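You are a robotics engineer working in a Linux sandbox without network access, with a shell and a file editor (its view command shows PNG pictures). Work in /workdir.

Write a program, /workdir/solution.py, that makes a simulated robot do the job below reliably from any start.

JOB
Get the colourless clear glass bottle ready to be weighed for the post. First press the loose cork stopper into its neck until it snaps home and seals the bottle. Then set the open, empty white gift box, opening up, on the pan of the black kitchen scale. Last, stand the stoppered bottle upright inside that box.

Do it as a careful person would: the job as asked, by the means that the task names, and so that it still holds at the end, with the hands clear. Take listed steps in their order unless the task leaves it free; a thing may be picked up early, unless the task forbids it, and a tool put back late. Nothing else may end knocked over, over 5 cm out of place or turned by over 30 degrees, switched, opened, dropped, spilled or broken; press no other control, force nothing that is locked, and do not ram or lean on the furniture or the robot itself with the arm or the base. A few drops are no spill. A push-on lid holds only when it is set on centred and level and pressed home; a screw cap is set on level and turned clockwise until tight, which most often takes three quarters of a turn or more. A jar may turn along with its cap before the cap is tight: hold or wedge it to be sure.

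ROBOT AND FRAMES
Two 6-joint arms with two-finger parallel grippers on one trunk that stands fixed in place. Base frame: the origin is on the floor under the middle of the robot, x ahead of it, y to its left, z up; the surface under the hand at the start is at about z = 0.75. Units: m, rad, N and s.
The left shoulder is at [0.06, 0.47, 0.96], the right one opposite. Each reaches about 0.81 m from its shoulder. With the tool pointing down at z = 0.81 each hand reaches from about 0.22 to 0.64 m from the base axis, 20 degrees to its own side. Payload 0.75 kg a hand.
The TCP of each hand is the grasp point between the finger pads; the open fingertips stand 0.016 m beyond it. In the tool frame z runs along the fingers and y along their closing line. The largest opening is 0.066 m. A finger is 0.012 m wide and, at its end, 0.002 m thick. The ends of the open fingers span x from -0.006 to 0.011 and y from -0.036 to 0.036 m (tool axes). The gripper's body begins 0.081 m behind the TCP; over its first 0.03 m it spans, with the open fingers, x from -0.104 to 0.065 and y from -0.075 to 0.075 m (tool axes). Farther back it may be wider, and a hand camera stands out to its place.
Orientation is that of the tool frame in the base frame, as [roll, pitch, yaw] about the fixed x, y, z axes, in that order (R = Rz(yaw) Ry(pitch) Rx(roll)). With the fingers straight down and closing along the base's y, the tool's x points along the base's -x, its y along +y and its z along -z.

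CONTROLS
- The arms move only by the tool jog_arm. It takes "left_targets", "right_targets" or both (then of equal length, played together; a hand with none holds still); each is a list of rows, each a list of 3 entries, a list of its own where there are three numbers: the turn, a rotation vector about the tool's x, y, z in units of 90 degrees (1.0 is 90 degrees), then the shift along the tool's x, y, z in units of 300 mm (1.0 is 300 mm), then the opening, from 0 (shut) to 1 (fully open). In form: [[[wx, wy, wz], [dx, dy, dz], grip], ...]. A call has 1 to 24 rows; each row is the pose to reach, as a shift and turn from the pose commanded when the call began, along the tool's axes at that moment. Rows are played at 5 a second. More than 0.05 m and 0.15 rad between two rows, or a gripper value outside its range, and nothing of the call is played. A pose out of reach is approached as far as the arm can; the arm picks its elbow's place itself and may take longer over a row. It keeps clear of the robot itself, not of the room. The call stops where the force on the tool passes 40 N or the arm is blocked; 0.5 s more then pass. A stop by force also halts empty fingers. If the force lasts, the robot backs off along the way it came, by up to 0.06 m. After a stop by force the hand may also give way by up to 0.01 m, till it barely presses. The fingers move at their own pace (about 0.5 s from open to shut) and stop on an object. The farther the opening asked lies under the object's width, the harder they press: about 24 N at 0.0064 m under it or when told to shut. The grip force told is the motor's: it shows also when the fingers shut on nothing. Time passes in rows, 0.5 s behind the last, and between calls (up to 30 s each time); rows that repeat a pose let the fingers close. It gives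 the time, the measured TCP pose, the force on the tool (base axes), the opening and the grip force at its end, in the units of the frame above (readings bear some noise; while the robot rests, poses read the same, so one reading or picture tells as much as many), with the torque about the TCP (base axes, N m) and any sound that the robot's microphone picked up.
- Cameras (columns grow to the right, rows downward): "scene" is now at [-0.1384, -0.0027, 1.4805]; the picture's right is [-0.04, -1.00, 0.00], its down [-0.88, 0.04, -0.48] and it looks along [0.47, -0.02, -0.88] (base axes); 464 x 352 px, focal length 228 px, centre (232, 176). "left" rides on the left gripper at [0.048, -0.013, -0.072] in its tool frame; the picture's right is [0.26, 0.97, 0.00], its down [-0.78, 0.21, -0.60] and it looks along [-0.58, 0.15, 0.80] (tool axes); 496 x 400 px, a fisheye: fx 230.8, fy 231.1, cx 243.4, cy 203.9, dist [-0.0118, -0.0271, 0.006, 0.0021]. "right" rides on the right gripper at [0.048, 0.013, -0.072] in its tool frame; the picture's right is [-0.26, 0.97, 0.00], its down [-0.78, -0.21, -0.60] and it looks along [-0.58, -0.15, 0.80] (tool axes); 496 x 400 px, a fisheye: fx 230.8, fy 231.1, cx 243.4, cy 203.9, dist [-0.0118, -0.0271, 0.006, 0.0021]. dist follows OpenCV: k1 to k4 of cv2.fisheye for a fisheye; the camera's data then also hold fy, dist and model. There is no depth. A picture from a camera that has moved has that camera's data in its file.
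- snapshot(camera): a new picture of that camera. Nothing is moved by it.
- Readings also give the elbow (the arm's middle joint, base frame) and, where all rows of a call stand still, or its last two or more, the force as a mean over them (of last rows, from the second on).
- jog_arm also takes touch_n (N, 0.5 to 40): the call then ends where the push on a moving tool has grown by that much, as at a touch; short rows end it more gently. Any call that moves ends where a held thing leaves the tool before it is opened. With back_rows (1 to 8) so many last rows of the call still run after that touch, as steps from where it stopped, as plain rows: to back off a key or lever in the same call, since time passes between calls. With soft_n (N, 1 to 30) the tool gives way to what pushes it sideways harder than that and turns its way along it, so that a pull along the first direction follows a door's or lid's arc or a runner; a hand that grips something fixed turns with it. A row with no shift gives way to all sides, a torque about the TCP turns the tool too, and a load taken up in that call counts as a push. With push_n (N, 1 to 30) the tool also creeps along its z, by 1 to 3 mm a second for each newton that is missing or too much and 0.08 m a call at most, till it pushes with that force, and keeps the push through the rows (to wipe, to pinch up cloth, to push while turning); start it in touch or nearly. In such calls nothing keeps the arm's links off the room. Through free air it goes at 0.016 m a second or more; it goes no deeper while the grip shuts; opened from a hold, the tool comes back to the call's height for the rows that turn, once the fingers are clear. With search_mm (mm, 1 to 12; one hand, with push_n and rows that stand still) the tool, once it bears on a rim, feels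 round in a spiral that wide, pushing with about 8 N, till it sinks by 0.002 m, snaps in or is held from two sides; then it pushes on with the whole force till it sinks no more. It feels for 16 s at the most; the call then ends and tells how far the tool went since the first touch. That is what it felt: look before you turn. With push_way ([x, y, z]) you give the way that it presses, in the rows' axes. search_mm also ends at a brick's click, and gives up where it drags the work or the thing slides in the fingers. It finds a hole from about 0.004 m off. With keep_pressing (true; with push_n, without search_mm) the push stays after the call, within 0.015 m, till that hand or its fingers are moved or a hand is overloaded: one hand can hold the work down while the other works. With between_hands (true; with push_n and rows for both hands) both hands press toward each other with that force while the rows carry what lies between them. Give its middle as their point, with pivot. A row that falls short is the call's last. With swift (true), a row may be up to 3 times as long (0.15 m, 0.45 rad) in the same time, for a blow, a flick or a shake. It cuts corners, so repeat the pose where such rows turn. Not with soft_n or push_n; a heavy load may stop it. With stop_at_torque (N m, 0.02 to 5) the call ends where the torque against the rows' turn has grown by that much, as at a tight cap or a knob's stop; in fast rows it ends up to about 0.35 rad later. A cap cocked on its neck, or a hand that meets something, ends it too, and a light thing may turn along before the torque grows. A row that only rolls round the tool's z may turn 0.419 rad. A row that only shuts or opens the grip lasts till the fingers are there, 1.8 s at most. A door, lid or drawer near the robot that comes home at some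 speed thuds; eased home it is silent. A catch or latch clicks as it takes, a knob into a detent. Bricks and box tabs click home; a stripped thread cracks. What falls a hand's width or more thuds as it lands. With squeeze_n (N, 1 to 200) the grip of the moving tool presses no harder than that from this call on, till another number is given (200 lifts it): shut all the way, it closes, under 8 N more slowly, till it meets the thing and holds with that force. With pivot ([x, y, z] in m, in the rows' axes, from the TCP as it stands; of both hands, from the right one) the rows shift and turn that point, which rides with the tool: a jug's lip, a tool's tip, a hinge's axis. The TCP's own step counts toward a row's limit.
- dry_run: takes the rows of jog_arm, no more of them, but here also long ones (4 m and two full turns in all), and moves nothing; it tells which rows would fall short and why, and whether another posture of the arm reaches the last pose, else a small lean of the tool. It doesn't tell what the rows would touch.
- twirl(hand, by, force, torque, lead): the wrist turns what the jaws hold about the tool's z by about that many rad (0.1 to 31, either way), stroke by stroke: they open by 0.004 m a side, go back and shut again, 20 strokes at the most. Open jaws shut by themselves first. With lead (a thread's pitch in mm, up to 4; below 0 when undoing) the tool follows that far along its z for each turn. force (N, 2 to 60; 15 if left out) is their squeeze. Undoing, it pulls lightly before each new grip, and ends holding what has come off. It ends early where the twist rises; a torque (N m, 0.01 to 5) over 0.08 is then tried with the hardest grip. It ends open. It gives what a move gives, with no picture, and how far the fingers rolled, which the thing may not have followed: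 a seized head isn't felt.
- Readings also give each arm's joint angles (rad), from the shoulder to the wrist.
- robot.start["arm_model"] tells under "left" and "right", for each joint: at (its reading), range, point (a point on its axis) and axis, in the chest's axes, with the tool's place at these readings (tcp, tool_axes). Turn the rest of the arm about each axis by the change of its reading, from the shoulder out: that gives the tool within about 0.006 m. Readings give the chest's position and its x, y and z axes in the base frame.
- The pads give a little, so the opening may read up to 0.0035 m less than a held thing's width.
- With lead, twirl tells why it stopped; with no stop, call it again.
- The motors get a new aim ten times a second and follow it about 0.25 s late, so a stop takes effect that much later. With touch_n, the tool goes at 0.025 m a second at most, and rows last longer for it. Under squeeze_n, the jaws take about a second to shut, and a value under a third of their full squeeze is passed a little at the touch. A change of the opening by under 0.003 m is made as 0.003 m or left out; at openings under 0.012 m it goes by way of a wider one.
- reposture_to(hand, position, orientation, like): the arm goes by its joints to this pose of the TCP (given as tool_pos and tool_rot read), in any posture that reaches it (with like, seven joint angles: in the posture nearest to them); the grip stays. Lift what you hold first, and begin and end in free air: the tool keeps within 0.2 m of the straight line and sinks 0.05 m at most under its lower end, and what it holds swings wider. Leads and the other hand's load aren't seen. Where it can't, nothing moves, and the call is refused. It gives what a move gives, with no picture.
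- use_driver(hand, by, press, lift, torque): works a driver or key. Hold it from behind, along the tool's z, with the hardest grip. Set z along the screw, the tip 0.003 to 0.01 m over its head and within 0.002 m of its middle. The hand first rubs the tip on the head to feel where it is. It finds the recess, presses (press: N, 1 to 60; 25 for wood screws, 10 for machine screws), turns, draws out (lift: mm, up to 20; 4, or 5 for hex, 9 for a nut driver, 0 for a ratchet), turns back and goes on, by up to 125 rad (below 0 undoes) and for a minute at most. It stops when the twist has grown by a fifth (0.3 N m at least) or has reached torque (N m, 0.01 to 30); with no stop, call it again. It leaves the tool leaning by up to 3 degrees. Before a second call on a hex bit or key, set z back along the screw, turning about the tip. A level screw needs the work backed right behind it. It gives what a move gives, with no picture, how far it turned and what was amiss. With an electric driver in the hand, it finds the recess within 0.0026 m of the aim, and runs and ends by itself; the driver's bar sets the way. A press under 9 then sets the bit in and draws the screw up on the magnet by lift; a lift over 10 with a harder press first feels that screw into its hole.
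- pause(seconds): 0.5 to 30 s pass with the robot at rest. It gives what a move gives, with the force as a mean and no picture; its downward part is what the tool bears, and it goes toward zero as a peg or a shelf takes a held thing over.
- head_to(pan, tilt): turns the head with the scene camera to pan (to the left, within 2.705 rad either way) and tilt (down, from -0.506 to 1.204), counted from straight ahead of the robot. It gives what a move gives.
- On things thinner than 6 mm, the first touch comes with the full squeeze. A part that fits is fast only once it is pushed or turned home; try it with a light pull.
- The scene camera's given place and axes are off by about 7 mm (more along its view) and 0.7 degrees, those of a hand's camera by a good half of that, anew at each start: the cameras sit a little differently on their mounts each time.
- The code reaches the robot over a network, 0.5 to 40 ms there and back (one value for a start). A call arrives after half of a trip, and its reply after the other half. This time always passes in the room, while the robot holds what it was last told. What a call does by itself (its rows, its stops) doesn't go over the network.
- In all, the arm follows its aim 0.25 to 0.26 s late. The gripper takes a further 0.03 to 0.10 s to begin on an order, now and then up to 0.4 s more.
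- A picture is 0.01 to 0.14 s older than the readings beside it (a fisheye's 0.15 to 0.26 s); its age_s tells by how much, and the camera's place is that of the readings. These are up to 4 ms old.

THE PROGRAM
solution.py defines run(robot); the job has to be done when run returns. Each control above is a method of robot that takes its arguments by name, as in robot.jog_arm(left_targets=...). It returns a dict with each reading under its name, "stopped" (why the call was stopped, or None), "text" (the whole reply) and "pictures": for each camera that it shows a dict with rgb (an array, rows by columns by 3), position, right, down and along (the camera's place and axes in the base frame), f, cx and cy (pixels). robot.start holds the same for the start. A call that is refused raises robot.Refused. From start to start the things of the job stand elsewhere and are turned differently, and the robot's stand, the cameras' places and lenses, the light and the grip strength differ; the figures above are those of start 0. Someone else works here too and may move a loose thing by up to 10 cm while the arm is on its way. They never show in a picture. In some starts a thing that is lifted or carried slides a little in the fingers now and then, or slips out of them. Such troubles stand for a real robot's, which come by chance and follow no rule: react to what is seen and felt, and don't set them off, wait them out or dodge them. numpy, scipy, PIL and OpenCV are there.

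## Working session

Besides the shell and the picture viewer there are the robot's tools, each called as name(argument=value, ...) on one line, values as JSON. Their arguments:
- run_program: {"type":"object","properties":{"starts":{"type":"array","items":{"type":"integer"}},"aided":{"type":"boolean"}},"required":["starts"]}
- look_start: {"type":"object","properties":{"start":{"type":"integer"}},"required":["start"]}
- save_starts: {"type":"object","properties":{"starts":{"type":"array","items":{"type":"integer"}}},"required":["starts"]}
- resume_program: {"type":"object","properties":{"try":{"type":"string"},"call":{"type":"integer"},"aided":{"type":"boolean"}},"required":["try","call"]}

Start 0 reads:
clock: 0.0
left_tool_pos: [0.3128, 0.1673, 1.1335]
left_tool_rot: [3.133, -0.005, 3.14]
left_contact_force: [0.0, -0.9, 1.3]
left_torque: [0.0, -0.04, 0.01]
left_gripper_width: 0.0659
left_gripper_force: 0.1
left_joint angles: [0.874, 0.171, 0.0, 1.103, 0.0, 1.878, 0.873]
left_elbow: [0.1301, 0.386, 1.246]
right_tool_pos: [0.2825, -0.0668, 1.1328]
right_tool_rot: [-3.129, -0.005, -3.141]
right_contact_force: [-0.9, -0.2, -0.1]
right_torque: [0.04, -0.01, -0.01]
right_gripper_width: 0.0659
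right_gripper_force: 0.0
right_joint angles: [1.066, 0.504, 0.0, 0.585, -0.002, 2.065, 1.065]
right_elbow: [0.1551, -0.2971, 1.1942]
chest position: [-0.0, -0.0001, 0.96]
chest axes: [[1.0, 0.0, 0.0], [0.0, 1.0, 0.0], [0.0, 0.0, 1.0]]
head pan, tilt: [-0.04, 1.075]
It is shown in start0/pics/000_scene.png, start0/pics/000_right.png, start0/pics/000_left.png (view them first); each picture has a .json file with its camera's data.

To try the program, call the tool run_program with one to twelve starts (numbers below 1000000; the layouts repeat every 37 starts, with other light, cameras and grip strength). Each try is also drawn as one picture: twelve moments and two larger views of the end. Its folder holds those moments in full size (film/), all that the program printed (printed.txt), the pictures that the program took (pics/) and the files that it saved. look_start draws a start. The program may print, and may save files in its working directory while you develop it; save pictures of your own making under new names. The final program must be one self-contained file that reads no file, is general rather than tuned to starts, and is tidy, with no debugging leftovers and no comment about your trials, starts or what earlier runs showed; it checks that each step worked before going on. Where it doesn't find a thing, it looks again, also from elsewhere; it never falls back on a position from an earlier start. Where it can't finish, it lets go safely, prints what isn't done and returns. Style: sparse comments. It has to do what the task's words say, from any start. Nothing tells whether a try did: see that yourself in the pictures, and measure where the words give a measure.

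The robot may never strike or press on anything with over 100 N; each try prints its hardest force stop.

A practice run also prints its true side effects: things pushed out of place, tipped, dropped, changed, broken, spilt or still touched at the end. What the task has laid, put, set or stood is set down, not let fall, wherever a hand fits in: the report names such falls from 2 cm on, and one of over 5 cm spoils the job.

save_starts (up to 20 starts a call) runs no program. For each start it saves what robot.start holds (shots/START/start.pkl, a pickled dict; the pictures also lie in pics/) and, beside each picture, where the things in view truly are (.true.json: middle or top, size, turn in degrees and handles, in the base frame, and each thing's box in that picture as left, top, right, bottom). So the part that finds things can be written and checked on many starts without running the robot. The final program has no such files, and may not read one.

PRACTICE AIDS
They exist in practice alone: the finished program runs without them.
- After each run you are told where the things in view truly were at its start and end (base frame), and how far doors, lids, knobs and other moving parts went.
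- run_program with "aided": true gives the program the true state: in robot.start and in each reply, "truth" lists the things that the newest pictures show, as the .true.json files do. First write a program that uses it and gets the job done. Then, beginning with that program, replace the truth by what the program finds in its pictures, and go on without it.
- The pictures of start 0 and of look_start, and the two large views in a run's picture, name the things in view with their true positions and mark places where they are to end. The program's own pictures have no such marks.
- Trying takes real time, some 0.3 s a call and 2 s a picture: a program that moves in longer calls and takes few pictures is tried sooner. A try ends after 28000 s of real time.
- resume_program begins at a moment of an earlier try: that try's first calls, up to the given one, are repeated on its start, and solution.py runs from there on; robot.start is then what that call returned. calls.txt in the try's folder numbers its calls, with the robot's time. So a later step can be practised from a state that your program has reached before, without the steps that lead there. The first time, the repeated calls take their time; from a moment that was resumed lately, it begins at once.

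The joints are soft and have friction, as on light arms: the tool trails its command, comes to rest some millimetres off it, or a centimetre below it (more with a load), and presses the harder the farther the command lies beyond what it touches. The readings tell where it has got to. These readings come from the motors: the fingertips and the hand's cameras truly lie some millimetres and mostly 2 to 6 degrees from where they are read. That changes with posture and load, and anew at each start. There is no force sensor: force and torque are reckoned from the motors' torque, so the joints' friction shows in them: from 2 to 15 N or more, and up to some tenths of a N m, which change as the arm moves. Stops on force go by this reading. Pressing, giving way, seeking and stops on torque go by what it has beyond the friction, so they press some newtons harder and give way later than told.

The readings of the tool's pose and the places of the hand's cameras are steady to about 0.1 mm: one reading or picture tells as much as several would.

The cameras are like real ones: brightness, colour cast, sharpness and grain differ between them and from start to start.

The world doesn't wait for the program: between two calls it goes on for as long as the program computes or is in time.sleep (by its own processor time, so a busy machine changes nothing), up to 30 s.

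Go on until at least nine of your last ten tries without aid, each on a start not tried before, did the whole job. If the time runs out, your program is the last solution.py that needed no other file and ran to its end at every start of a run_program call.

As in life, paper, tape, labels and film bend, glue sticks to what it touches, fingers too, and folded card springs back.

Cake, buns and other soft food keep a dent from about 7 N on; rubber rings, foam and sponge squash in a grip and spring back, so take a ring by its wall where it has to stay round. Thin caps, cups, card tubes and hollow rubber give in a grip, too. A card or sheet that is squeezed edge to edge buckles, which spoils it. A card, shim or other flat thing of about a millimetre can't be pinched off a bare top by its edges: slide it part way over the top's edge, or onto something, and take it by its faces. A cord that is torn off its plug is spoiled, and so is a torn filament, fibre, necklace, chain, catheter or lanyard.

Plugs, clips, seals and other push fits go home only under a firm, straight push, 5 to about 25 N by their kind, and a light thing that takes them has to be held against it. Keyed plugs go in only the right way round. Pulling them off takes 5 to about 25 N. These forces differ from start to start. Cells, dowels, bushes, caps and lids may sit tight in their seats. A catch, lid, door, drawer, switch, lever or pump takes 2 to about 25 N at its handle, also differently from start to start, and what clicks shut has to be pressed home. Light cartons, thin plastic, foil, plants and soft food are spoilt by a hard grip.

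```bash
cd /workdir; ls -laR . | head -50; cat start0/pics/*.json; nproc; free -g; python3 -c "import cv2, numpy, scipy; print(cv2.__version__, numpy.__version__, scipy.__version__)"; python3 --version; pip list 2>/dev/null
```

```text
.:
total 16
drwxr-xr-x  4 agent agent 4096 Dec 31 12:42 .
drwxr-xr-x 22 root  root  4096 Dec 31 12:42 ..
drwxr-xr-x  2 agent agent 4096 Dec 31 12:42 pics
drwxr-xr-x  3 agent agent 4096 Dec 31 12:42 start0

./pics:
total 8
drwxr-xr-x 2 agent agent 4096 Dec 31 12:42 .
drwxr-xr-x 4 agent agent 4096 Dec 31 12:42 ..

./start0:
total 12
drwxr-xr-x 3 agent agent 4096 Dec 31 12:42 .
drwxr-xr-x 4 agent agent 4096 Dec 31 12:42 ..
drwxr-xr-x 2 agent agent 4096 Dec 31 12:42 pics

./start0/pics:
total 808
drwxr-xr-x 2 agent agent   4096 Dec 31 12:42 .
drwxr-xr-x 3 agent agent   4096 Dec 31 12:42 ..
-rw-r--r-- 1 agent agent    273 Jan  1  1970 000_left.json
-rw-r--r-- 1 agent agent 252782 Jan  1  1970 000_left.png
-rw-r--r-- 1 agent agent    276 Jan  1  1970 000_right.json
-rw-r--r-- 1 agent agent 279719 Jan  1  1970 000_right.png
-rw-r--r-- 1 agent agent    200 Jan  1  1970 000_scene.json
-rw-r--r-- 1 agent agent 269352 Jan  1  1970 000_scene.png
{"position": [0.2652, 0.153, 1.2067], "right": [-0.2541, 0.9672, 0.0086], "down": [0.7786, 0.1992, 0.5949], "along": [0.5737, 0.1579, -0.8037], "f": 230.8, "cx": 243.4, "cy": 203.9, "fy": 231.1, "dist": [-0.0118, -0.0271, 0.006, 0.0021], "model": "fisheye", "age_s": 0.229}{"position": [0.2345, -0.0541, 1.2054], "right": [0.2568, 0.9664, -0.0133], "down": [0.7776, -0.1984, 0.5967], "along": [0.574, -0.1635, -0.8024], "f": 230.8, "cx": 243.4, "cy": 203.9, "fy": 231.1, "dist": [-0.0118, -0.0271, 0.006, 0.0021], "model": "fisheye", "age_s": 0.224}{"position": [-0.1384, -0.0027, 1.4805], "right": [-0.0397, -0.9992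, 0.0], "down": [-0.8792, 0.035, -0.4751], "along": [0.4748, -0.0189, -0.8799], "f": 228.1, "cx": 232.0, "cy": 176.0, "age_s": 0.068}2
               total        used        free      shared  buff/cache   available
Mem:               3           0           3           0           0           3
Swap:              0           0           0
4.12.0 2.3.5 1.16.1
Python 3.13.15
```

View /workdir/start0/pics/000_scene.png

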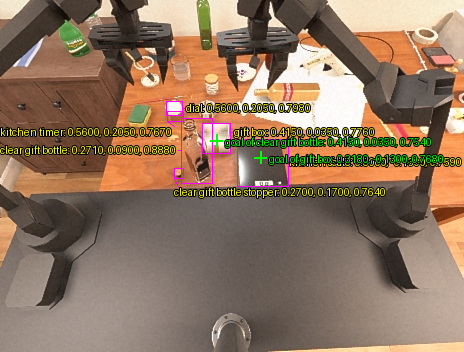

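View /workdir/start0/pics/000_right.png

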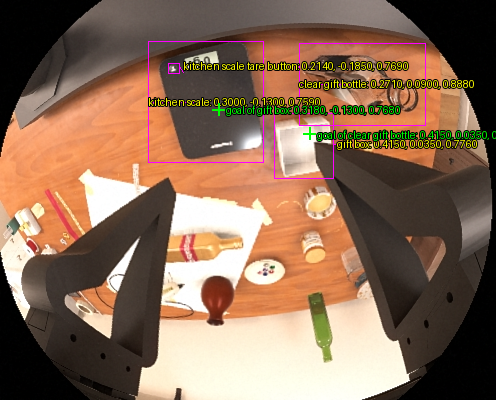

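View /workdir/start0/pics/000_left.png

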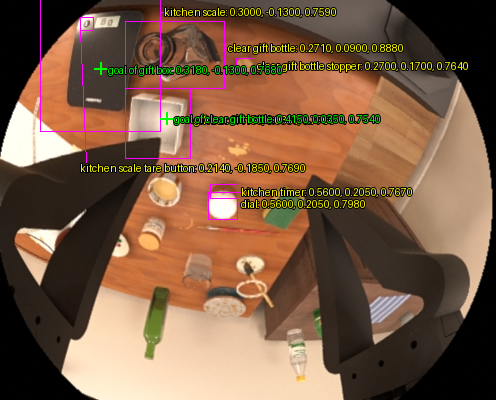

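save_starts(starts=[0,1,2,3,4,5,6,7,8,9,10,11,12,13,14,15,16,17,18,19])

```text
shots/0: start.pkl, pics/000_scene.true.json, pics/000_right.true.json, pics/000_left.true.json
shots/1: start.pkl, pics/000_scene.true.json, pics/000_right.true.json, pics/000_left.true.json
shots/2: start.pkl, pics/000_scene.true.json, pics/000_right.true.json, pics/000_left.true.json
shots/3: start.pkl, pics/000_scene.true.json, pics/000_right.true.json, pics/000_left.true.json
shots/4: start.pkl, pics/000_scene.true.json, pics/000_right.true.json, pics/000_left.true.json
shots/5: start.pkl, pics/000_scene.true.json, pics/000_right.true.json, pics/000_left.true.json
shots/6: start.pkl, pics/000_scene.true.json, pics/000_right.true.json, pics/000_left.true.json
shots/7: start.pkl, pics/000_scene.true.json, pics/000_right.true.json, pics/000_left.true.json
shots/8: start.pkl, pics/000_scene.true.json, pics/000_right.true.json, pics/000_left.true.json
shots/9: start.pkl, pics/000_scene.true.json, pics/000_right.true.json, pics/000_left.true.json
shots/10: start.pkl, pics/000_scene.true.json, pics/000_right.true.json, pics/000_left.true.json
shots/11: start.pkl, pics/000_scene.true.json, pics/000_right.true.json, pics/000_left.true.json
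shots/12: start.pkl, pics/000_scene.true.json, pics/000_right.true.json, pics/000_left.true.json
shots/13: start.pkl, pics/000_scene.true.json, pics/000_right.true.json, pics/000_left.true.json
shots/14: start.pkl, pics/000_scene.true.json, pics/000_right.true.json, pics/000_left.true.json
shots/15: start.pkl, pics/000_scene.true.json, pics/000_right.true.json, pics/000_left.true.json
shots/16: start.pkl, pics/000_scene.true.json, pics/000_right.true.json, pics/000_left.true.json
shots/17: start.pkl, pics/000_scene.true.json, pics/000_right.true.json, pics/000_left.true.json
shots/18: start.pkl, pics/000_scene.true.json, pics/000_right.true.json, pics/000_left.true.json
shots/19: start.pkl, pics/000_scene.true.json, pics/000_right.true.json, pics/000_left.true.json
```

```bash
cd /workdir; ls -R shots | head -30; cat shots/0/pics/*scene.true.json
```

```text
shots:
0
1
10
11
12
13
14
15
16
17
18
19
2
3
4
5
6
7
8
9

shots/0:
pics
start.pkl

shots/0/pics:
000_left.json
000_left.png
000_left.true.json
{"time_s": 0.0, "things": [{"name": "clear gift bottle", "centre": [0.271, 0.09, 0.888], "size": [0.058, 0.058, 0.277], "yaw": 35.0, "tilt": 0, "foot_top_z": [0.75, 1.027], "box": [181, 118, 212, 183]}, {"name": "gift box", "centre": [0.415, 0.035, 0.776], "size": [0.101, 0.101, 0.052], "yaw": 92.0, "tilt": 0, "foot_top_z": [0.75, 0.802], "box": [202, 123, 230, 153]}, {"name": "kitchen scale pan", "top": [0.318, -0.13, 0.768], "size": [0.146, 0.14], "yaw": -90.0}, {"name": "gift box", "top": [0.415, 0.035, 0.754], "size": [0.094, 0.094], "yaw": 92.0}, {"name": "clear gift bottle stopper", "centre": [0.27, 0.17, 0.764], "size": [0.03, 0.03, 0.029], "yaw": -90.0, "tilt": 0, "foot_top_z": [0.75, 0.779], "box": [174, 168, 183, 178]}, {"name": "kitchen scale", "centre": [0.3, -0.13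, 0.759], "size": [0.17, 0.22, 0.018], "yaw": -90.0, "tilt": 0, "foot_top_z": [0.75, 0.768], "box": [237, 139, 288, 186]}, {"name": "kitchen scale tare button", "centre": [0.214, -0.185, 0.769], "handles": [[0.214, -0.185, 0.771]], "moves": "slides", "axis": [0.0, 0.0, -1.0], "now": -0.0, "shut_open": [0.0, 0.002]}, {"name": "dial", "centre": [0.56, 0.205, 0.798], "moves": "turns", "axis": [0.0, 0.0, -1.0], "pivot": [0.56, 0.205, 0.789], "now": 0.0, "shut_open": [0.0, 355.0], "box": [166, 101, 182, 115]}, {"name": "kitchen timer", "centre": [0.56, 0.205, 0.767], "size": [0.062, 0.062, 0.034], "yaw": -80.0, "tilt": 0, "foot_top_z": [0.75, 0.784], "box": [167, 111, 183, 121]}]}
```

save_starts(starts=[20,21,22,23,24,25,26,27,28,29,30,31,32,33,34,35,36,37,38,39])

```text
shots/20: start.pkl, pics/000_scene.true.json, pics/000_right.true.json, pics/000_left.true.json
shots/21: start.pkl, pics/000_scene.true.json, pics/000_right.true.json, pics/000_left.true.json
shots/22: start.pkl, pics/000_scene.true.json, pics/000_right.true.json, pics/000_left.true.json
shots/23: start.pkl, pics/000_scene.true.json, pics/000_right.true.json, pics/000_left.true.json
shots/24: start.pkl, pics/000_scene.true.json, pics/000_right.true.json, pics/000_left.true.json
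shots/25: start.pkl, pics/000_scene.true.json, pics/000_right.true.json, pics/000_left.true.json
shots/26: start.pkl, pics/000_scene.true.json, pics/000_right.true.json, pics/000_left.true.json
shots/27: start.pkl, pics/000_scene.true.json, pics/000_right.true.json, pics/000_left.true.json
shots/28: start.pkl, pics/000_scene.true.json, pics/000_right.true.json, pics/000_left.true.json
shots/29: start.pkl, pics/000_scene.true.json, pics/000_right.true.json, pics/000_left.true.json
shots/30: start.pkl, pics/000_scene.true.json, pics/000_right.true.json, pics/000_left.true.json
shots/31: start.pkl, pics/000_scene.true.json, pics/000_right.true.json, pics/000_left.true.json
shots/32: start.pkl, pics/000_scene.true.json, pics/000_right.true.json, pics/000_left.true.json
shots/33: start.pkl, pics/000_scene.true.json, pics/000_right.true.json, pics/000_left.true.json
shots/34: start.pkl, pics/000_scene.true.json, pics/000_right.true.json, pics/000_left.true.json
shots/35: start.pkl, pics/000_scene.true.json, pics/000_right.true.json, pics/000_left.true.json
shots/36: start.pkl, pics/000_scene.true.json, pics/000_right.true.json, pics/000_left.true.json
shots/37: start.pkl, pics/000_scene.true.json, pics/000_right.true.json, pics/000_left.true.json
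shots/38: start.pkl, pics/000_scene.true.json, pics/000_right.true.json, pics/000_left.true.json
shots/39: start.pkl, pics/000_scene.true.json, pics/000_right.true.json, pics/000_left.true.json
```

```bash
cd /workdir; cat > dump.py <<'E'
import json,pickle,sys,glob
for s in range(40):
    d={}
    for c in ['scene','left','right']:
        for t in json.load(open(f'shots/{s}/pics/000_{c}.true.json'))['things']:
            d[t['name']+('_top' if 'top' in t else '')]=t
    print('==',s)
    for k,t in d.items():
        if k in('kitchen scale tare button','dial'):continue
        print('   ',k,t.get('centre',t.get('top')),t.get('size'),t.get('yaw'),t.get('tilt'),t.get('foot_top_z'))
E
python3 dump.py; python3 -c "
import pickle
d=pickle.load(open('shots/0/start.pkl','rb'))
for k,v in d.items():
    if k!='pictures': print(k,repr(v))
print({k:list(v) for k,v in d['pictures'].items()})
"
```

```text
== 0
    clear gift bottle [0.271, 0.09, 0.888] [0.058, 0.058, 0.277] 35.0 0 [0.75, 1.027]
    gift box [0.415, 0.035, 0.776] [0.101, 0.101, 0.052] 92.0 0 [0.75, 0.802]
    kitchen scale pan_top [0.318, -0.13, 0.768] [0.146, 0.14] -90.0 None None
    gift box_top [0.415, 0.035, 0.754] [0.094, 0.094] 92.0 None None
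    clear gift bottle stopper [0.27, 0.17, 0.764] [0.03, 0.03, 0.029] -90.0 0 [0.75, 0.779]
    kitchen scale [0.3, -0.13, 0.759] [0.17, 0.22, 0.018] -90.0 0 [0.75, 0.768]
    kitchen timer [0.56, 0.205, 0.767] [0.062, 0.062, 0.034] -80.0 0 [0.75, 0.784]
== 1
    clear gift bottle [0.344, 0.121, 0.888] [0.058, 0.058, 0.277] -26.0 0 [0.75, 1.027]
    gift box [0.42, 0.01, 0.776] [0.101, 0.101, 0.052] -90.0 0 [0.75, 0.802]
    kitchen scale pan_top [0.318, -0.13, 0.768] [0.146, 0.14] -90.0 None None
    gift box_top [0.42, 0.01, 0.754] [0.094, 0.094] -90.0 None None
    clear gift bottle stopper [0.27, 0.17, 0.764] [0.03, 0.03, 0.029] -90.0 0 [0.75, 0.779]
    kitchen scale [0.3, -0.13, 0.759] [0.17, 0.22, 0.018] -90.0 0 [0.75, 0.768]
== 2
    clear gift bottle [0.296, 0.019, 0.888] [0.058, 0.058, 0.277] 123.0 0 [0.75, 1.027]
    gift box [0.536, 0.063, 0.776] [0.101, 0.101, 0.052] -119.0 0 [0.75, 0.802]
    kitchen scale pan_top [0.418, -0.13, 0.768] [0.146, 0.14] -90.0 None None
    gift box_top [0.536, 0.063, 0.754] [0.094, 0.094] -119.0 None None
    clear gift bottle stopper [0.37, 0.17, 0.764] [0.03, 0.03, 0.029] -90.0 0 [0.75, 0.779]
    kitchen scale [0.4, -0.13, 0.759] [0.17, 0.22, 0.018] -90.0 0 [0.75, 0.768]
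== 3
    clear gift bottle [0.313, 0.062, 0.888] [0.058, 0.058, 0.277] 18.0 0 [0.75, 1.027]
    gift box [0.488, 0.078, 0.776] [0.101, 0.101, 0.052] -10.0 0 [0.75, 0.802]
    kitchen scale pan_top [0.368, -0.08, 0.768] [0.146, 0.14] -90.0 None None
    clear gift bottle stopper [0.32, 0.22, 0.764] [0.03, 0.03, 0.029] -90.0 0 [0.75, 0.779]
    kitchen scale [0.35, -0.08, 0.759] [0.17, 0.22, 0.018] -90.0 0 [0.75, 0.768]
== 4
    clear gift bottle [0.258, 0.101, 0.888] [0.058, 0.058, 0.277] -65.0 0 [0.75, 1.027]
    gift box [0.46, 0.093, 0.776] [0.101, 0.101, 0.052] 9.0 0 [0.75, 0.802]
    kitchen scale pan_top [0.318, -0.13, 0.768] [0.146, 0.14] -90.0 None None
    gift box_top [0.46, 0.093, 0.754] [0.094, 0.094] 9.0 None None
    clear gift bottle stopper [0.27, 0.17, 0.764] [0.03, 0.03, 0.029] -90.0 0 [0.75, 0.779]
== 5
    clear gift bottle [0.227, 0.058, 0.888] [0.058, 0.058, 0.277] -77.0 0 [0.75, 1.027]
    gift box [0.474, 0.112, 0.776] [0.101, 0.101, 0.052] 166.0 0 [0.75, 0.802]
    kitchen scale pan_top [0.368, -0.08, 0.768] [0.146, 0.14] -90.0 None None
    gift box_top [0.474, 0.112, 0.754] [0.094, 0.094] 166.0 None None
    kitchen scale [0.35, -0.08, 0.759] [0.17, 0.22, 0.018] -90.0 0 [0.75, 0.768]
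    clear gift bottle stopper [0.32, 0.22, 0.764] [0.03, 0.03, 0.029] -90.0 0 [0.75, 0.779]
== 6
    clear gift bottle [0.393, 0.171, 0.888] [0.058, 0.058, 0.277] -45.0 0 [0.75, 1.027]
    gift box [0.434, 0.033, 0.776] [0.101, 0.101, 0.052] -17.0 0 [0.75, 0.802]
    kitchen scale pan_top [0.368, -0.13, 0.768] [0.146, 0.14] -90.0 None None
    gift box_top [0.434, 0.033, 0.754] [0.094, 0.094] -17.0 None None
    clear gift bottle stopper [0.32, 0.17, 0.764] [0.03, 0.03, 0.029] -90.0 0 [0.75, 0.779]
== 7
    clear gift bottle [0.403, 0.152, 0.888] [0.058, 0.058, 0.277] 168.0 0 [0.75, 1.027]
    gift box [0.432, 0.023, 0.776] [0.101, 0.101, 0.052] 176.0 0 [0.75, 0.802]
    kitchen scale pan_top [0.368, -0.13, 0.768] [0.146, 0.14] -90.0 None None
    gift box_top [0.432, 0.023, 0.754] [0.094, 0.094] 176.0 None None
    clear gift bottle stopper [0.32, 0.17, 0.764] [0.03, 0.03, 0.029] -90.0 0 [0.75, 0.779]
    kitchen scale [0.35, -0.13, 0.759] [0.17, 0.22, 0.018] -90.0 0 [0.75, 0.768]
== 8
    clear gift bottle [0.372, 0.073, 0.888] [0.058, 0.058, 0.277] -99.0 0 [0.75, 1.027]
    gift box [0.491, 0.072, 0.776] [0.101, 0.101, 0.052] 90.0 0 [0.75, 0.802]
    kitchen scale pan_top [0.418, -0.13, 0.768] [0.146, 0.14] -90.0 None None
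    clear gift bottle stopper [0.37, 0.17, 0.764] [0.03, 0.03, 0.029] -90.0 0 [0.75, 0.779]
    kitchen scale [0.4, -0.13, 0.759] [0.17, 0.22, 0.018] -90.0 0 [0.75, 0.768]
== 9
    clear gift bottle [0.397, 0.131, 0.888] [0.058, 0.058, 0.277] -91.0 0 [0.75, 1.027]
    gift box [0.476, 0.029, 0.776] [0.101, 0.101, 0.052] 101.0 0 [0.75, 0.802]
    kitchen scale pan_top [0.368, -0.13, 0.768] [0.146, 0.14] -90.0 None None
    gift box_top [0.476, 0.029, 0.754] [0.094, 0.094] 101.0 None None
    clear gift bottle stopper [0.32, 0.17, 0.764] [0.03, 0.03, 0.029] -90.0 0 [0.75, 0.779]
    kitchen scale [0.35, -0.13, 0.759] [0.17, 0.22, 0.018] -90.0 0 [0.75, 0.768]
== 10
    clear gift bottle [0.388, 0.091, 0.888] [0.058, 0.058, 0.277] 170.0 0 [0.75, 1.027]
    gift box [0.505, 0.087, 0.776] [0.101, 0.101, 0.052] 8.0 0 [0.75, 0.802]
    kitchen scale pan_top [0.368, -0.13, 0.768] [0.146, 0.14] -90.0 None None
    gift box_top [0.505, 0.087, 0.754] [0.094, 0.094] 8.0 None None
    clear gift bottle stopper [0.32, 0.17, 0.764] [0.03, 0.03, 0.029] -90.0 0 [0.75, 0.779]
== 11
    clear gift bottle [0.437, 0.136, 0.888] [0.058, 0.058, 0.277] 171.0 0 [0.75, 1.027]
    gift box [0.505, 0.03, 0.776] [0.101, 0.101, 0.052] -170.0 0 [0.75, 0.802]
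    kitchen scale pan_top [0.418, -0.13, 0.768] [0.146, 0.14] -90.0 None None
    gift box_top [0.505, 0.03, 0.754] [0.094, 0.094] -170.0 None None
    clear gift bottle stopper [0.37, 0.17, 0.764] [0.03, 0.03, 0.029] -90.0 0 [0.75, 0.779]
    kitchen scale [0.4, -0.13, 0.759] [0.17, 0.22, 0.018] -90.0 0 [0.75, 0.768]
== 12
    clear gift bottle [0.281, 0.107, 0.888] [0.058, 0.058, 0.277] 98.0 0 [0.75, 1.027]
    gift box [0.5, 0.069, 0.776] [0.101, 0.101, 0.052] -99.0 0 [0.75, 0.802]
    kitchen scale pan_top [0.368, -0.13, 0.768] [0.146, 0.14] -90.0 None None
    gift box_top [0.5, 0.069, 0.754] [0.094, 0.094] -99.0 None None
    clear gift bottle stopper [0.32, 0.17, 0.764] [0.03, 0.03, 0.029] -90.0 0 [0.75, 0.779]
    kitchen scale [0.35, -0.13, 0.759] [0.17, 0.22, 0.018] -90.0 0 [0.75, 0.768]
== 13
    clear gift bottle [0.311, 0.052, 0.888] [0.058, 0.058, 0.277] 81.0 0 [0.75, 1.027]
    gift box [0.441, 0.106, 0.776] [0.101, 0.101, 0.052] -120.0 0 [0.75, 0.802]
    kitchen scale pan_top [0.368, -0.13, 0.768] [0.146, 0.14] -90.0 None None
    gift box_top [0.441, 0.106, 0.754] [0.094, 0.094] -120.0 None None
    clear gift bottle stopper [0.32, 0.17, 0.764] [0.03, 0.03, 0.029] -90.0 0 [0.75, 0.779]
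    kitchen scale [0.35, -0.13, 0.759] [0.17, 0.22, 0.018] -90.0 0 [0.75, 0.768]
== 14
    clear gift bottle [0.271, 0.096, 0.888] [0.058, 0.058, 0.277] 168.0 0 [0.75, 1.027]
    gift box [0.476, 0.092, 0.776] [0.101, 0.101, 0.052] 93.0 0 [0.75, 0.802]
    kitchen scale pan_top [0.368, -0.08, 0.768] [0.146, 0.14] -90.0 None None
    gift box_top [0.476, 0.092, 0.754] [0.094, 0.094] 93.0 None None
    clear gift bottle stopper [0.32, 0.22, 0.764] [0.03, 0.03, 0.029] -90.0 0 [0.75, 0.779]
    kitchen scale [0.35, -0.08, 0.759] [0.17, 0.22, 0.018] -90.0 0 [0.75, 0.768]
== 15
    clear gift bottle [0.235, 0.073, 0.888] [0.058, 0.058, 0.277] -165.0 0 [0.75, 1.027]
    gift box [0.464, 0.123, 0.776] [0.101, 0.101, 0.052] 45.0 0 [0.75, 0.802]
    kitchen scale pan_top [0.368, -0.08, 0.768] [0.146, 0.14] -90.0 None None
    gift box_top [0.464, 0.123, 0.754] [0.094, 0.094] 45.0 None None
    clear gift bottle stopper [0.32, 0.22, 0.764] [0.03, 0.03, 0.029] -90.0 0 [0.75, 0.779]
    kitchen scale [0.35, -0.08, 0.759] [0.17, 0.22, 0.018] -90.0 0 [0.75, 0.768]
== 16
    clear gift bottle [0.265, 0.031, 0.888] [0.058, 0.058, 0.277] 118.0 0 [0.75, 1.027]
    gift box [0.529, 0.004, 0.776] [0.101, 0.101, 0.052] 136.0 0 [0.75, 0.802]
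    kitchen scale pan_top [0.418, -0.18, 0.768] [0.146, 0.14] -90.0 None None
    gift box_top [0.529, 0.004, 0.754] [0.094, 0.094] 136.0 None None
    clear gift bottle stopper [0.37, 0.12, 0.764] [0.03, 0.03, 0.029] -90.0 0 [0.75, 0.779]
    kitchen scale [0.4, -0.18, 0.759] [0.17, 0.22, 0.018] -90.0 0 [0.75, 0.768]
== 17
    clear gift bottle [0.29, 0.0, 0.888] [0.058, 0.058, 0.277] 7.0 0 [0.75, 1.027]
    gift box [0.537, 0.05, 0.776] [0.101, 0.101, 0.052] -11.0 0 [0.75, 0.802]
    kitchen scale pan_top [0.418, -0.13, 0.768] [0.146, 0.14] -90.0 None None
    gift box_top [0.537, 0.05, 0.754] [0.094, 0.094] -11.0 None None
    clear gift bottle stopper [0.37, 0.17, 0.764] [0.03, 0.03, 0.029] -90.0 0 [0.75, 0.779]
    kitchen scale [0.4, -0.13, 0.759] [0.17, 0.22, 0.018] -90.0 0 [0.75, 0.768]
== 18
    clear gift bottle [0.325, -0.037, 0.888] [0.058, 0.058, 0.277] 86.0 0 [0.75, 1.027]
    gift box [0.474, 0.081, 0.776] [0.101, 0.101, 0.052] 106.0 0 [0.75, 0.802]
    kitchen scale pan_top [0.368, -0.18, 0.768] [0.146, 0.14] -90.0 None None
    gift box_top [0.474, 0.081, 0.754] [0.094, 0.094] 106.0 None None
    clear gift bottle stopper [0.32, 0.12, 0.764] [0.03, 0.03, 0.029] -90.0 0 [0.75, 0.779]
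    kitchen scale [0.35, -0.18, 0.759] [0.17, 0.22, 0.018] -90.0 0 [0.75, 0.768]
== 19
    clear gift bottle [0.346, 0.084, 0.888] [0.058, 0.058, 0.277] 38.0 0 [0.75, 1.027]
    gift box [0.53, 0.161, 0.776] [0.101, 0.101, 0.052] -113.0 0 [0.75, 0.802]
    kitchen scale pan_top [0.418, -0.08, 0.768] [0.146, 0.14] -90.0 None None
    gift box_top [0.53, 0.161, 0.754] [0.094, 0.094] -113.0 None None
    clear gift bottle stopper [0.37, 0.22, 0.764] [0.03, 0.03, 0.029] -90.0 0 [0.75, 0.779]
    kitchen scale [0.4, -0.08, 0.759] [0.17, 0.22, 0.018] -90.0 0 [0.75, 0.768]
== 20
    clear gift bottle [0.244, 0.057, 0.888] [0.058, 0.058, 0.277] -148.0 0 [0.75, 1.027]
    gift box [0.514, 0.074, 0.776] [0.101, 0.101, 0.052] 3.0 0 [0.75, 0.802]
    kitchen scale pan_top [0.368, -0.13, 0.768] [0.146, 0.14] -90.0 None None
    gift box_top [0.514, 0.074, 0.754] [0.094, 0.094] 3.0 None None
    clear gift bottle stopper [0.32, 0.17, 0.764] [0.03, 0.03, 0.029] -90.0 0 [0.75, 0.779]
    kitchen scale [0.35, -0.13, 0.759] [0.17, 0.22, 0.018] -90.0 0 [0.75, 0.768]
== 21
    clear gift bottle [0.294, 0.028, 0.888] [0.058, 0.058, 0.277] -28.0 0 [0.75, 1.027]
    gift box [0.439, 0.044, 0.776] [0.101, 0.101, 0.052] 4.0 0 [0.75, 0.802]
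    kitchen scale pan_top [0.368, -0.13, 0.768] [0.146, 0.14] -90.0 None None
    gift box_top [0.439, 0.044, 0.754] [0.094, 0.094] 4.0 None None
    clear gift bottle stopper [0.32, 0.17, 0.764] [0.03, 0.03, 0.029] -90.0 0 [0.75, 0.779]
    kitchen scale [0.35, -0.13, 0.759] [0.17, 0.22, 0.018] -90.0 0 [0.75, 0.768]
== 22
    clear gift bottle [0.246, 0.181, 0.888] [0.058, 0.058, 0.277] -86.0 0 [0.75, 1.027]
    gift box [0.468, 0.126, 0.776] [0.101, 0.101, 0.052] -65.0 0 [0.75, 0.802]
    kitchen scale pan_top [0.368, -0.08, 0.768] [0.146, 0.14] -90.0 None None
    gift box_top [0.468, 0.126, 0.754] [0.094, 0.094] -65.0 None None
    clear gift bottle stopper [0.32, 0.22, 0.764] [0.03, 0.03, 0.029] -90.0 0 [0.75, 0.779]
== 23
    clear gift bottle [0.269, 0.146, 0.888] [0.058, 0.058, 0.277] 71.0 0 [0.75, 1.027]
    gift box [0.5, 0.168, 0.776] [0.101, 0.101, 0.052] -180.0 0 [0.75, 0.802]
    kitchen scale pan_top [0.418, -0.08, 0.768] [0.146, 0.14] -90.0 None None
    gift box_top [0.5, 0.168, 0.754] [0.094, 0.094] -180.0 None None
    clear gift bottle stopper [0.37, 0.22, 0.764] [0.03, 0.03, 0.029] -90.0 0 [0.75, 0.779]
== 24
    clear gift bottle [0.348, 0.072, 0.888] [0.058, 0.058, 0.277] 91.0 0 [0.75, 1.027]
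    gift box [0.501, 0.108, 0.776] [0.101, 0.101, 0.052] -108.0 0 [0.75, 0.802]
    kitchen scale pan_top [0.368, -0.08, 0.768] [0.146, 0.14] -90.0 None None
    kitchen scale [0.35, -0.08, 0.759] [0.17, 0.22, 0.018] -90.0 0 [0.75, 0.768]
    clear gift bottle stopper [0.32, 0.22, 0.764] [0.03, 0.03, 0.029] -90.0 0 [0.75, 0.779]
== 25
    clear gift bottle [0.242, 0.15, 0.888] [0.058, 0.058, 0.277] 172.0 0 [0.75, 1.027]
    gift box [0.472, 0.177, 0.776] [0.101, 0.101, 0.052] 148.0 0 [0.75, 0.802]
    kitchen scale pan_top [0.368, -0.08, 0.768] [0.146, 0.14] -90.0 None None
    gift box_top [0.472, 0.177, 0.754] [0.094, 0.094] 148.0 None None
    clear gift bottle stopper [0.32, 0.22, 0.764] [0.03, 0.03, 0.029] -90.0 0 [0.75, 0.779]
    sponge [0.6, 0.4, 0.766] None None None None
== 26
    clear gift bottle [0.355, 0.07, 0.888] [0.058, 0.058, 0.277] -48.0 0 [0.75, 1.027]
    gift box [0.536, 0.194, 0.776] [0.101, 0.101, 0.052] -106.0 0 [0.75, 0.802]
    kitchen scale pan_top [0.418, -0.08, 0.768] [0.146, 0.14] -90.0 None None
    gift box_top [0.536, 0.194, 0.754] [0.094, 0.094] -106.0 None None
    clear gift bottle stopper [0.37, 0.22, 0.764] [0.03, 0.03, 0.029] -90.0 0 [0.75, 0.779]
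== 27
    clear gift bottle [0.233, 0.087, 0.888] [0.058, 0.058, 0.277] 7.0 0 [0.75, 1.027]
    gift box [0.412, 0.092, 0.776] [0.101, 0.101, 0.052] 155.0 0 [0.75, 0.802]
    kitchen scale pan_top [0.318, -0.08, 0.768] [0.146, 0.14] -90.0 None None
    gift box_top [0.412, 0.092, 0.754] [0.094, 0.094] 155.0 None None
    clear gift bottle stopper [0.27, 0.22, 0.764] [0.03, 0.03, 0.029] -90.0 0 [0.75, 0.779]
== 28
    clear gift bottle [0.314, 0.077, 0.888] [0.058, 0.058, 0.277] 96.0 0 [0.75, 1.027]
    gift box [0.516, 0.04, 0.776] [0.101, 0.101, 0.052] 76.0 0 [0.75, 0.802]
    kitchen scale pan_top [0.418, -0.13, 0.768] [0.146, 0.14] -90.0 None None
    gift box_top [0.516, 0.04, 0.754] [0.094, 0.094] 76.0 None None
    clear gift bottle stopper [0.37, 0.17, 0.764] [0.03, 0.03, 0.029] -90.0 0 [0.75, 0.779]
    kitchen scale [0.4, -0.13, 0.759] [0.17, 0.22, 0.018] -90.0 0 [0.75, 0.768]
== 29
    clear gift bottle [0.352, 0.152, 0.888] [0.058, 0.058, 0.277] 162.0 0 [0.75, 1.027]
    gift box [0.463, 0.14, 0.776] [0.101, 0.101, 0.052] 174.0 0 [0.75, 0.802]
    kitchen scale pan_top [0.368, -0.08, 0.768] [0.146, 0.14] -90.0 None None
    gift box_top [0.463, 0.14, 0.754] [0.094, 0.094] 174.0 None None
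    clear gift bottle stopper [0.32, 0.22, 0.764] [0.03, 0.03, 0.029] -90.0 0 [0.75, 0.779]
== 30
    clear gift bottle [0.245, 0.174, 0.888] [0.058, 0.058, 0.277] 23.0 0 [0.75, 1.027]
    gift box [0.476, 0.05, 0.776] [0.101, 0.101, 0.052] 78.0 0 [0.75, 0.802]
    kitchen scale pan_top [0.368, -0.13, 0.768] [0.146, 0.14] -90.0 None None
    gift box_top [0.476, 0.05, 0.754] [0.094, 0.094] 78.0 None None
    clear gift bottle stopper [0.32, 0.17, 0.764] [0.03, 0.03, 0.029] -90.0 0 [0.75, 0.779]
    kitchen scale [0.35, -0.13, 0.759] [0.17, 0.22, 0.018] -90.0 0 [0.75, 0.768]
== 31
    clear gift bottle [0.331, 0.098, 0.888] [0.058, 0.058, 0.277] 142.0 0 [0.75, 1.027]
    gift box [0.478, 0.092, 0.776] [0.101, 0.101, 0.052] 59.0 0 [0.75, 0.802]
    kitchen scale pan_top [0.368, -0.13, 0.768] [0.146, 0.14] -90.0 None None
    gift box_top [0.478, 0.092, 0.754] [0.094, 0.094] 59.0 None None
    clear gift bottle stopper [0.32, 0.17, 0.764] [0.03, 0.03, 0.029] -90.0 0 [0.75, 0.779]
    kitchen scale [0.35, -0.13, 0.759] [0.17, 0.22, 0.018] -90.0 0 [0.75, 0.768]
== 32
    clear gift bottle [0.299, 0.009, 0.888] [0.058, 0.058, 0.277] 179.0 0 [0.75, 1.027]
    gift box [0.507, -0.01, 0.776] [0.101, 0.101, 0.052] -5.0 0 [0.75, 0.802]
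    kitchen scale pan_top [0.368, -0.18, 0.768] [0.146, 0.14] -90.0 None None
    gift box_top [0.507, -0.01, 0.754] [0.094, 0.094] -5.0 None None
    clear gift bottle stopper [0.32, 0.12, 0.764] [0.03, 0.03, 0.029] -90.0 0 [0.75, 0.779]
    kitchen scale [0.35, -0.18, 0.759] [0.17, 0.22, 0.018] -90.0 0 [0.75, 0.768]
== 33
    clear gift bottle [0.379, 0.057, 0.888] [0.058, 0.058, 0.277] 103.0 0 [0.75, 1.027]
    gift box [0.589, -0.073, 0.776] [0.101, 0.101, 0.052] -109.0 0 [0.75, 0.802]
    kitchen scale pan_top [0.38, -0.14, 0.768] [0.146, 0.14] -135.0 None None
    gift box_top [0.589, -0.073, 0.754] [0.094, 0.094] -109.0 None None
    kitchen scale [0.368, -0.127, 0.759] [0.17, 0.22, 0.018] -135.0 0 [0.75, 0.768]
== 34
    clear gift bottle [0.391, 0.233, 0.888] [0.058, 0.058, 0.277] -167.0 0 [0.75, 1.027]
    gift box [0.443, 0.126, 0.776] [0.101, 0.101, 0.052] -91.0 0 [0.75, 0.802]
    kitchen scale pan_top [0.368, -0.08, 0.768] [0.146, 0.14] -90.0 None None
    gift box_top [0.443, 0.126, 0.754] [0.094, 0.094] -91.0 None None
    clear gift bottle stopper [0.32, 0.22, 0.764] [0.03, 0.03, 0.029] -90.0 0 [0.75, 0.779]
== 35
    clear gift bottle [0.256, 0.067, 0.888] [0.058, 0.058, 0.277] -36.0 0 [0.75, 1.027]
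    gift box [0.53, 0.141, 0.776] [0.101, 0.101, 0.052] -162.0 0 [0.75, 0.802]
    kitchen scale pan_top [0.418, -0.13, 0.768] [0.146, 0.14] -90.0 None None
    gift box_top [0.53, 0.141, 0.754] [0.094, 0.094] -162.0 None None
    clear gift bottle stopper [0.37, 0.17, 0.764] [0.03, 0.03, 0.029] -90.0 0 [0.75, 0.779]
    kitchen scale [0.4, -0.13, 0.759] [0.17, 0.22, 0.018] -90.0 0 [0.75, 0.768]
== 36
    clear gift bottle [0.442, 0.07, 0.888] [0.058, 0.058, 0.277] 89.0 0 [0.75, 1.027]
    gift box [0.52, -0.04, 0.776] [0.101, 0.101, 0.052] -90.0 0 [0.75, 0.802]
    kitchen scale pan_top [0.418, -0.18, 0.768] [0.146, 0.14] -90.0 None None
    gift box_top [0.52, -0.04, 0.754] [0.094, 0.094] -90.0 None None
    clear gift bottle stopper [0.37, 0.12, 0.764] [0.03, 0.03, 0.029] -90.0 0 [0.75, 0.779]
    kitchen scale [0.4, -0.18, 0.759] [0.17, 0.22, 0.018] -90.0 0 [0.75, 0.768]
== 37
    clear gift bottle [0.271, 0.09, 0.888] [0.058, 0.058, 0.277] 35.0 0 [0.75, 1.027]
    gift box [0.415, 0.035, 0.776] [0.101, 0.101, 0.052] 92.0 0 [0.75, 0.802]
    kitchen scale pan_top [0.318, -0.13, 0.768] [0.146, 0.14] -90.0 None None
    gift box_top [0.415, 0.035, 0.754] [0.094, 0.094] 92.0 None None
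    clear gift bottle stopper [0.27, 0.17, 0.764] [0.03, 0.03, 0.029] -90.0 0 [0.75, 0.779]
    kitchen scale [0.3, -0.13, 0.759] [0.17, 0.22, 0.018] -90.0 0 [0.75, 0.768]
    kitchen timer [0.56, 0.205, 0.767] [0.062, 0.062, 0.034] -80.0 0 [0.75, 0.784]
== 38
    clear gift bottle [0.344, 0.121, 0.888] [0.058, 0.058, 0.277] -26.0 0 [0.75, 1.027]
    gift box [0.42, 0.01, 0.776] [0.101, 0.101, 0.052] -90.0 0 [0.75, 0.802]
    kitchen scale pan_top [0.318, -0.13, 0.768] [0.146, 0.14] -90.0 None None
    gift box_top [0.42, 0.01, 0.754] [0.094, 0.094] -90.0 None None
    clear gift bottle stopper [0.27, 0.17, 0.764] [0.03, 0.03, 0.029] -90.0 0 [0.75, 0.779]
== 39
    clear gift bottle [0.296, 0.019, 0.888] [0.058, 0.058, 0.277] 123.0 0 [0.75, 1.027]
    gift box [0.536, 0.063, 0.776] [0.101, 0.101, 0.052] -119.0 0 [0.75, 0.802]
    kitchen scale pan_top [0.418, -0.13, 0.768] [0.146, 0.14] -90.0 None None
    gift box_top [0.536, 0.063, 0.754] [0.094, 0.094] -119.0 None None
    clear gift bottle stopper [0.37, 0.17, 0.764] [0.03, 0.03, 0.029] -90.0 0 [0.75, 0.779]
    kitchen scale [0.4, -0.13, 0.759] [0.17, 0.22, 0.018] -90.0 0 [0.75, 0.768]
stopped None
text 'clock: 0.0\nleft_tool_pos: [0.3128, 0.1673, 1.1335]\nleft_tool_rot: [3.133, -0.005, 3.14]\nleft_contact_force: [0.0, -0.9, 1.3]\nleft_torque: [0.0, -0.04, 0.01]\nleft_gripper_width: 0.0659\nleft_gripper_force: 0.1\nleft_joint angles: [0.874, 0.171, 0.0, 1.103, 0.0, 1.878, 0.873]\nleft_elbow: [0.1301, 0.386, 1.246]\nright_tool_pos: [0.2825, -0.0668, 1.1328]\nright_tool_rot: [-3.129, -0.005, -3.141]\nright_contact_force: [-0.9, -0.2, -0.1]\nright_torque: [0.04, -0.01, -0.01]\nright_gripper_width: 0.0659\nright_gripper_force: 0.0\nright_joint angles: [1.066, 0.504, 0.0, 0.585, -0.002, 2.065, 1.065]\nright_elbow: [0.1551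, -0.2971, 1.1942]\nchest position: [-0.0, -0.0001, 0.96]\nchest axes: [[1.0, 0.0, 0.0], [0.0, 1.0, 0.0], [0.0, 0.0, 1.0]]\nhead pan, tilt: [-0.04, 1.075]'
clock 0.0
left_tool_pos [0.3128, 0.1673, 1.1335]
left_tool_rot [3.133, -0.005, 3.14]
left_contact_force [0.0, -0.9, 1.3]
left_torque [0.0, -0.04, 0.01]
left_gripper_width 0.0659
left_gripper_force 0.1
left_joint angles [0.874, 0.171, 0.0, 1.103, 0.0, 1.878, 0.873]
left_elbow [0.1301, 0.386, 1.246]
right_tool_pos [0.2825, -0.0668, 1.1328]
right_tool_rot [-3.129, -0.005, -3.141]
right_contact_force [-0.9, -0.2, -0.1]
right_torque [0.04, -0.01, -0.01]
right_gripper_width 0.0659
right_gripper_force 0.0
right_joint angles [1.066, 0.504, 0.0, 0.585, -0.002, 2.065, 1.065]
right_elbow [0.1551, -0.2971, 1.1942]
chest position [-0.0, -0.0001, 0.96]
chest axes [[1.0, 0.0, 0.0], [0.0, 1.0, 0.0], [0.0, 0.0, 1.0]]
head pan, tilt [-0.04, 1.075]
arm_model {'left': {'at': [0.87528, 0.17087, 0.0, 1.10287, -0.00052, 1.87867, 0.87336], 'range': [[-3.05433, 3.05433], [-1.81514, 1.22173], [0.0, 0.0], [0.03491, 3.10669], [-3.05433, 3.05433], [-1.8326, 2.19911], [-3.05433, 3.05433]], 'point': [[0.06, 0.47, -0.048], [0.06, 0.47, 0.0], [0.06, 0.47, 0.0], [0.1303, 0.3858, 0.2855], [0.2528, 0.239, 0.3441], [0.3141, 0.1656, 0.3734], [0.3134, 0.1665, 0.2686]], 'axis': [[0.0, 0.0, -1.0], [0.7677, 0.6408, 0.0], [0.0, 0.0, 0.0], [0.7677, 0.6408, 0.0], [-0.6127, 0.734, -0.2928], [0.7676, 0.6409, 0.0004], [0.0066, -0.0085, 0.9999]], 'slides': [False, False, False, False, False, False, False], 'tcp': [0.3129, 0.1673, 0.1736], 'tool_axes': [[-1.0, 0.0009, 0.0058], [0.0009, 1.0, 0.0085], [-0.0058, 0.0085, -0.9999]]}, 'right': {'at': [1.06692, 0.50475, 0.0, 0.58556, -0.00105, 2.06438, 1.06517], 'range': [[-3.05433, 3.05433], [-1.81514, 1.22173], [0.0, 0.0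], [0.03491, 3.10669], [-3.05433, 3.05433], [-1.8326, 2.19911], [-3.05433, 3.05433]], 'point': [[0.06, -0.47, -0.0481], [0.06, -0.47, 0.0], [0.06, -0.47, 0.0], [0.1552, -0.2973, 0.2338], [0.2409, -0.142, 0.3262], [0.2837, -0.0643, 0.3724], [0.2831, -0.0656, 0.2677]], 'axis': [[0.0, 0.0, 1.0], [-0.8757, 0.4828, 0.0], [0.0, 0.0, 0.0], [-0.8757, 0.4828, 0.0], [0.4282, 0.7766, 0.4622], [-0.8755, 0.4832, -0.0009], [-0.0056, -0.0119, -0.9999]], 'slides': [False, False, False, False, False, False, False], 'tcp': [0.2826, -0.0667, 0.1727], 'tool_axes': [[-1.0, -0.0005, 0.0048], [-0.0005, 0.9999, -0.0119], [-0.0048, -0.0119, -0.9999]]}}
{'scene': ['position', 'right', 'down', 'along', 'f', 'cx', 'cy', 'age_s', 'rgb'], 'right': ['position', 'right', 'down', 'along', 'f', 'cx', 'cy', 'fy', 'dist', 'model', 'age_s', 'rgb'], 'left': ['position', 'right', 'down', 'along', 'f', 'cx', 'cy', 'fy', 'dist', 'model', 'age_s', 'rgb']}
```

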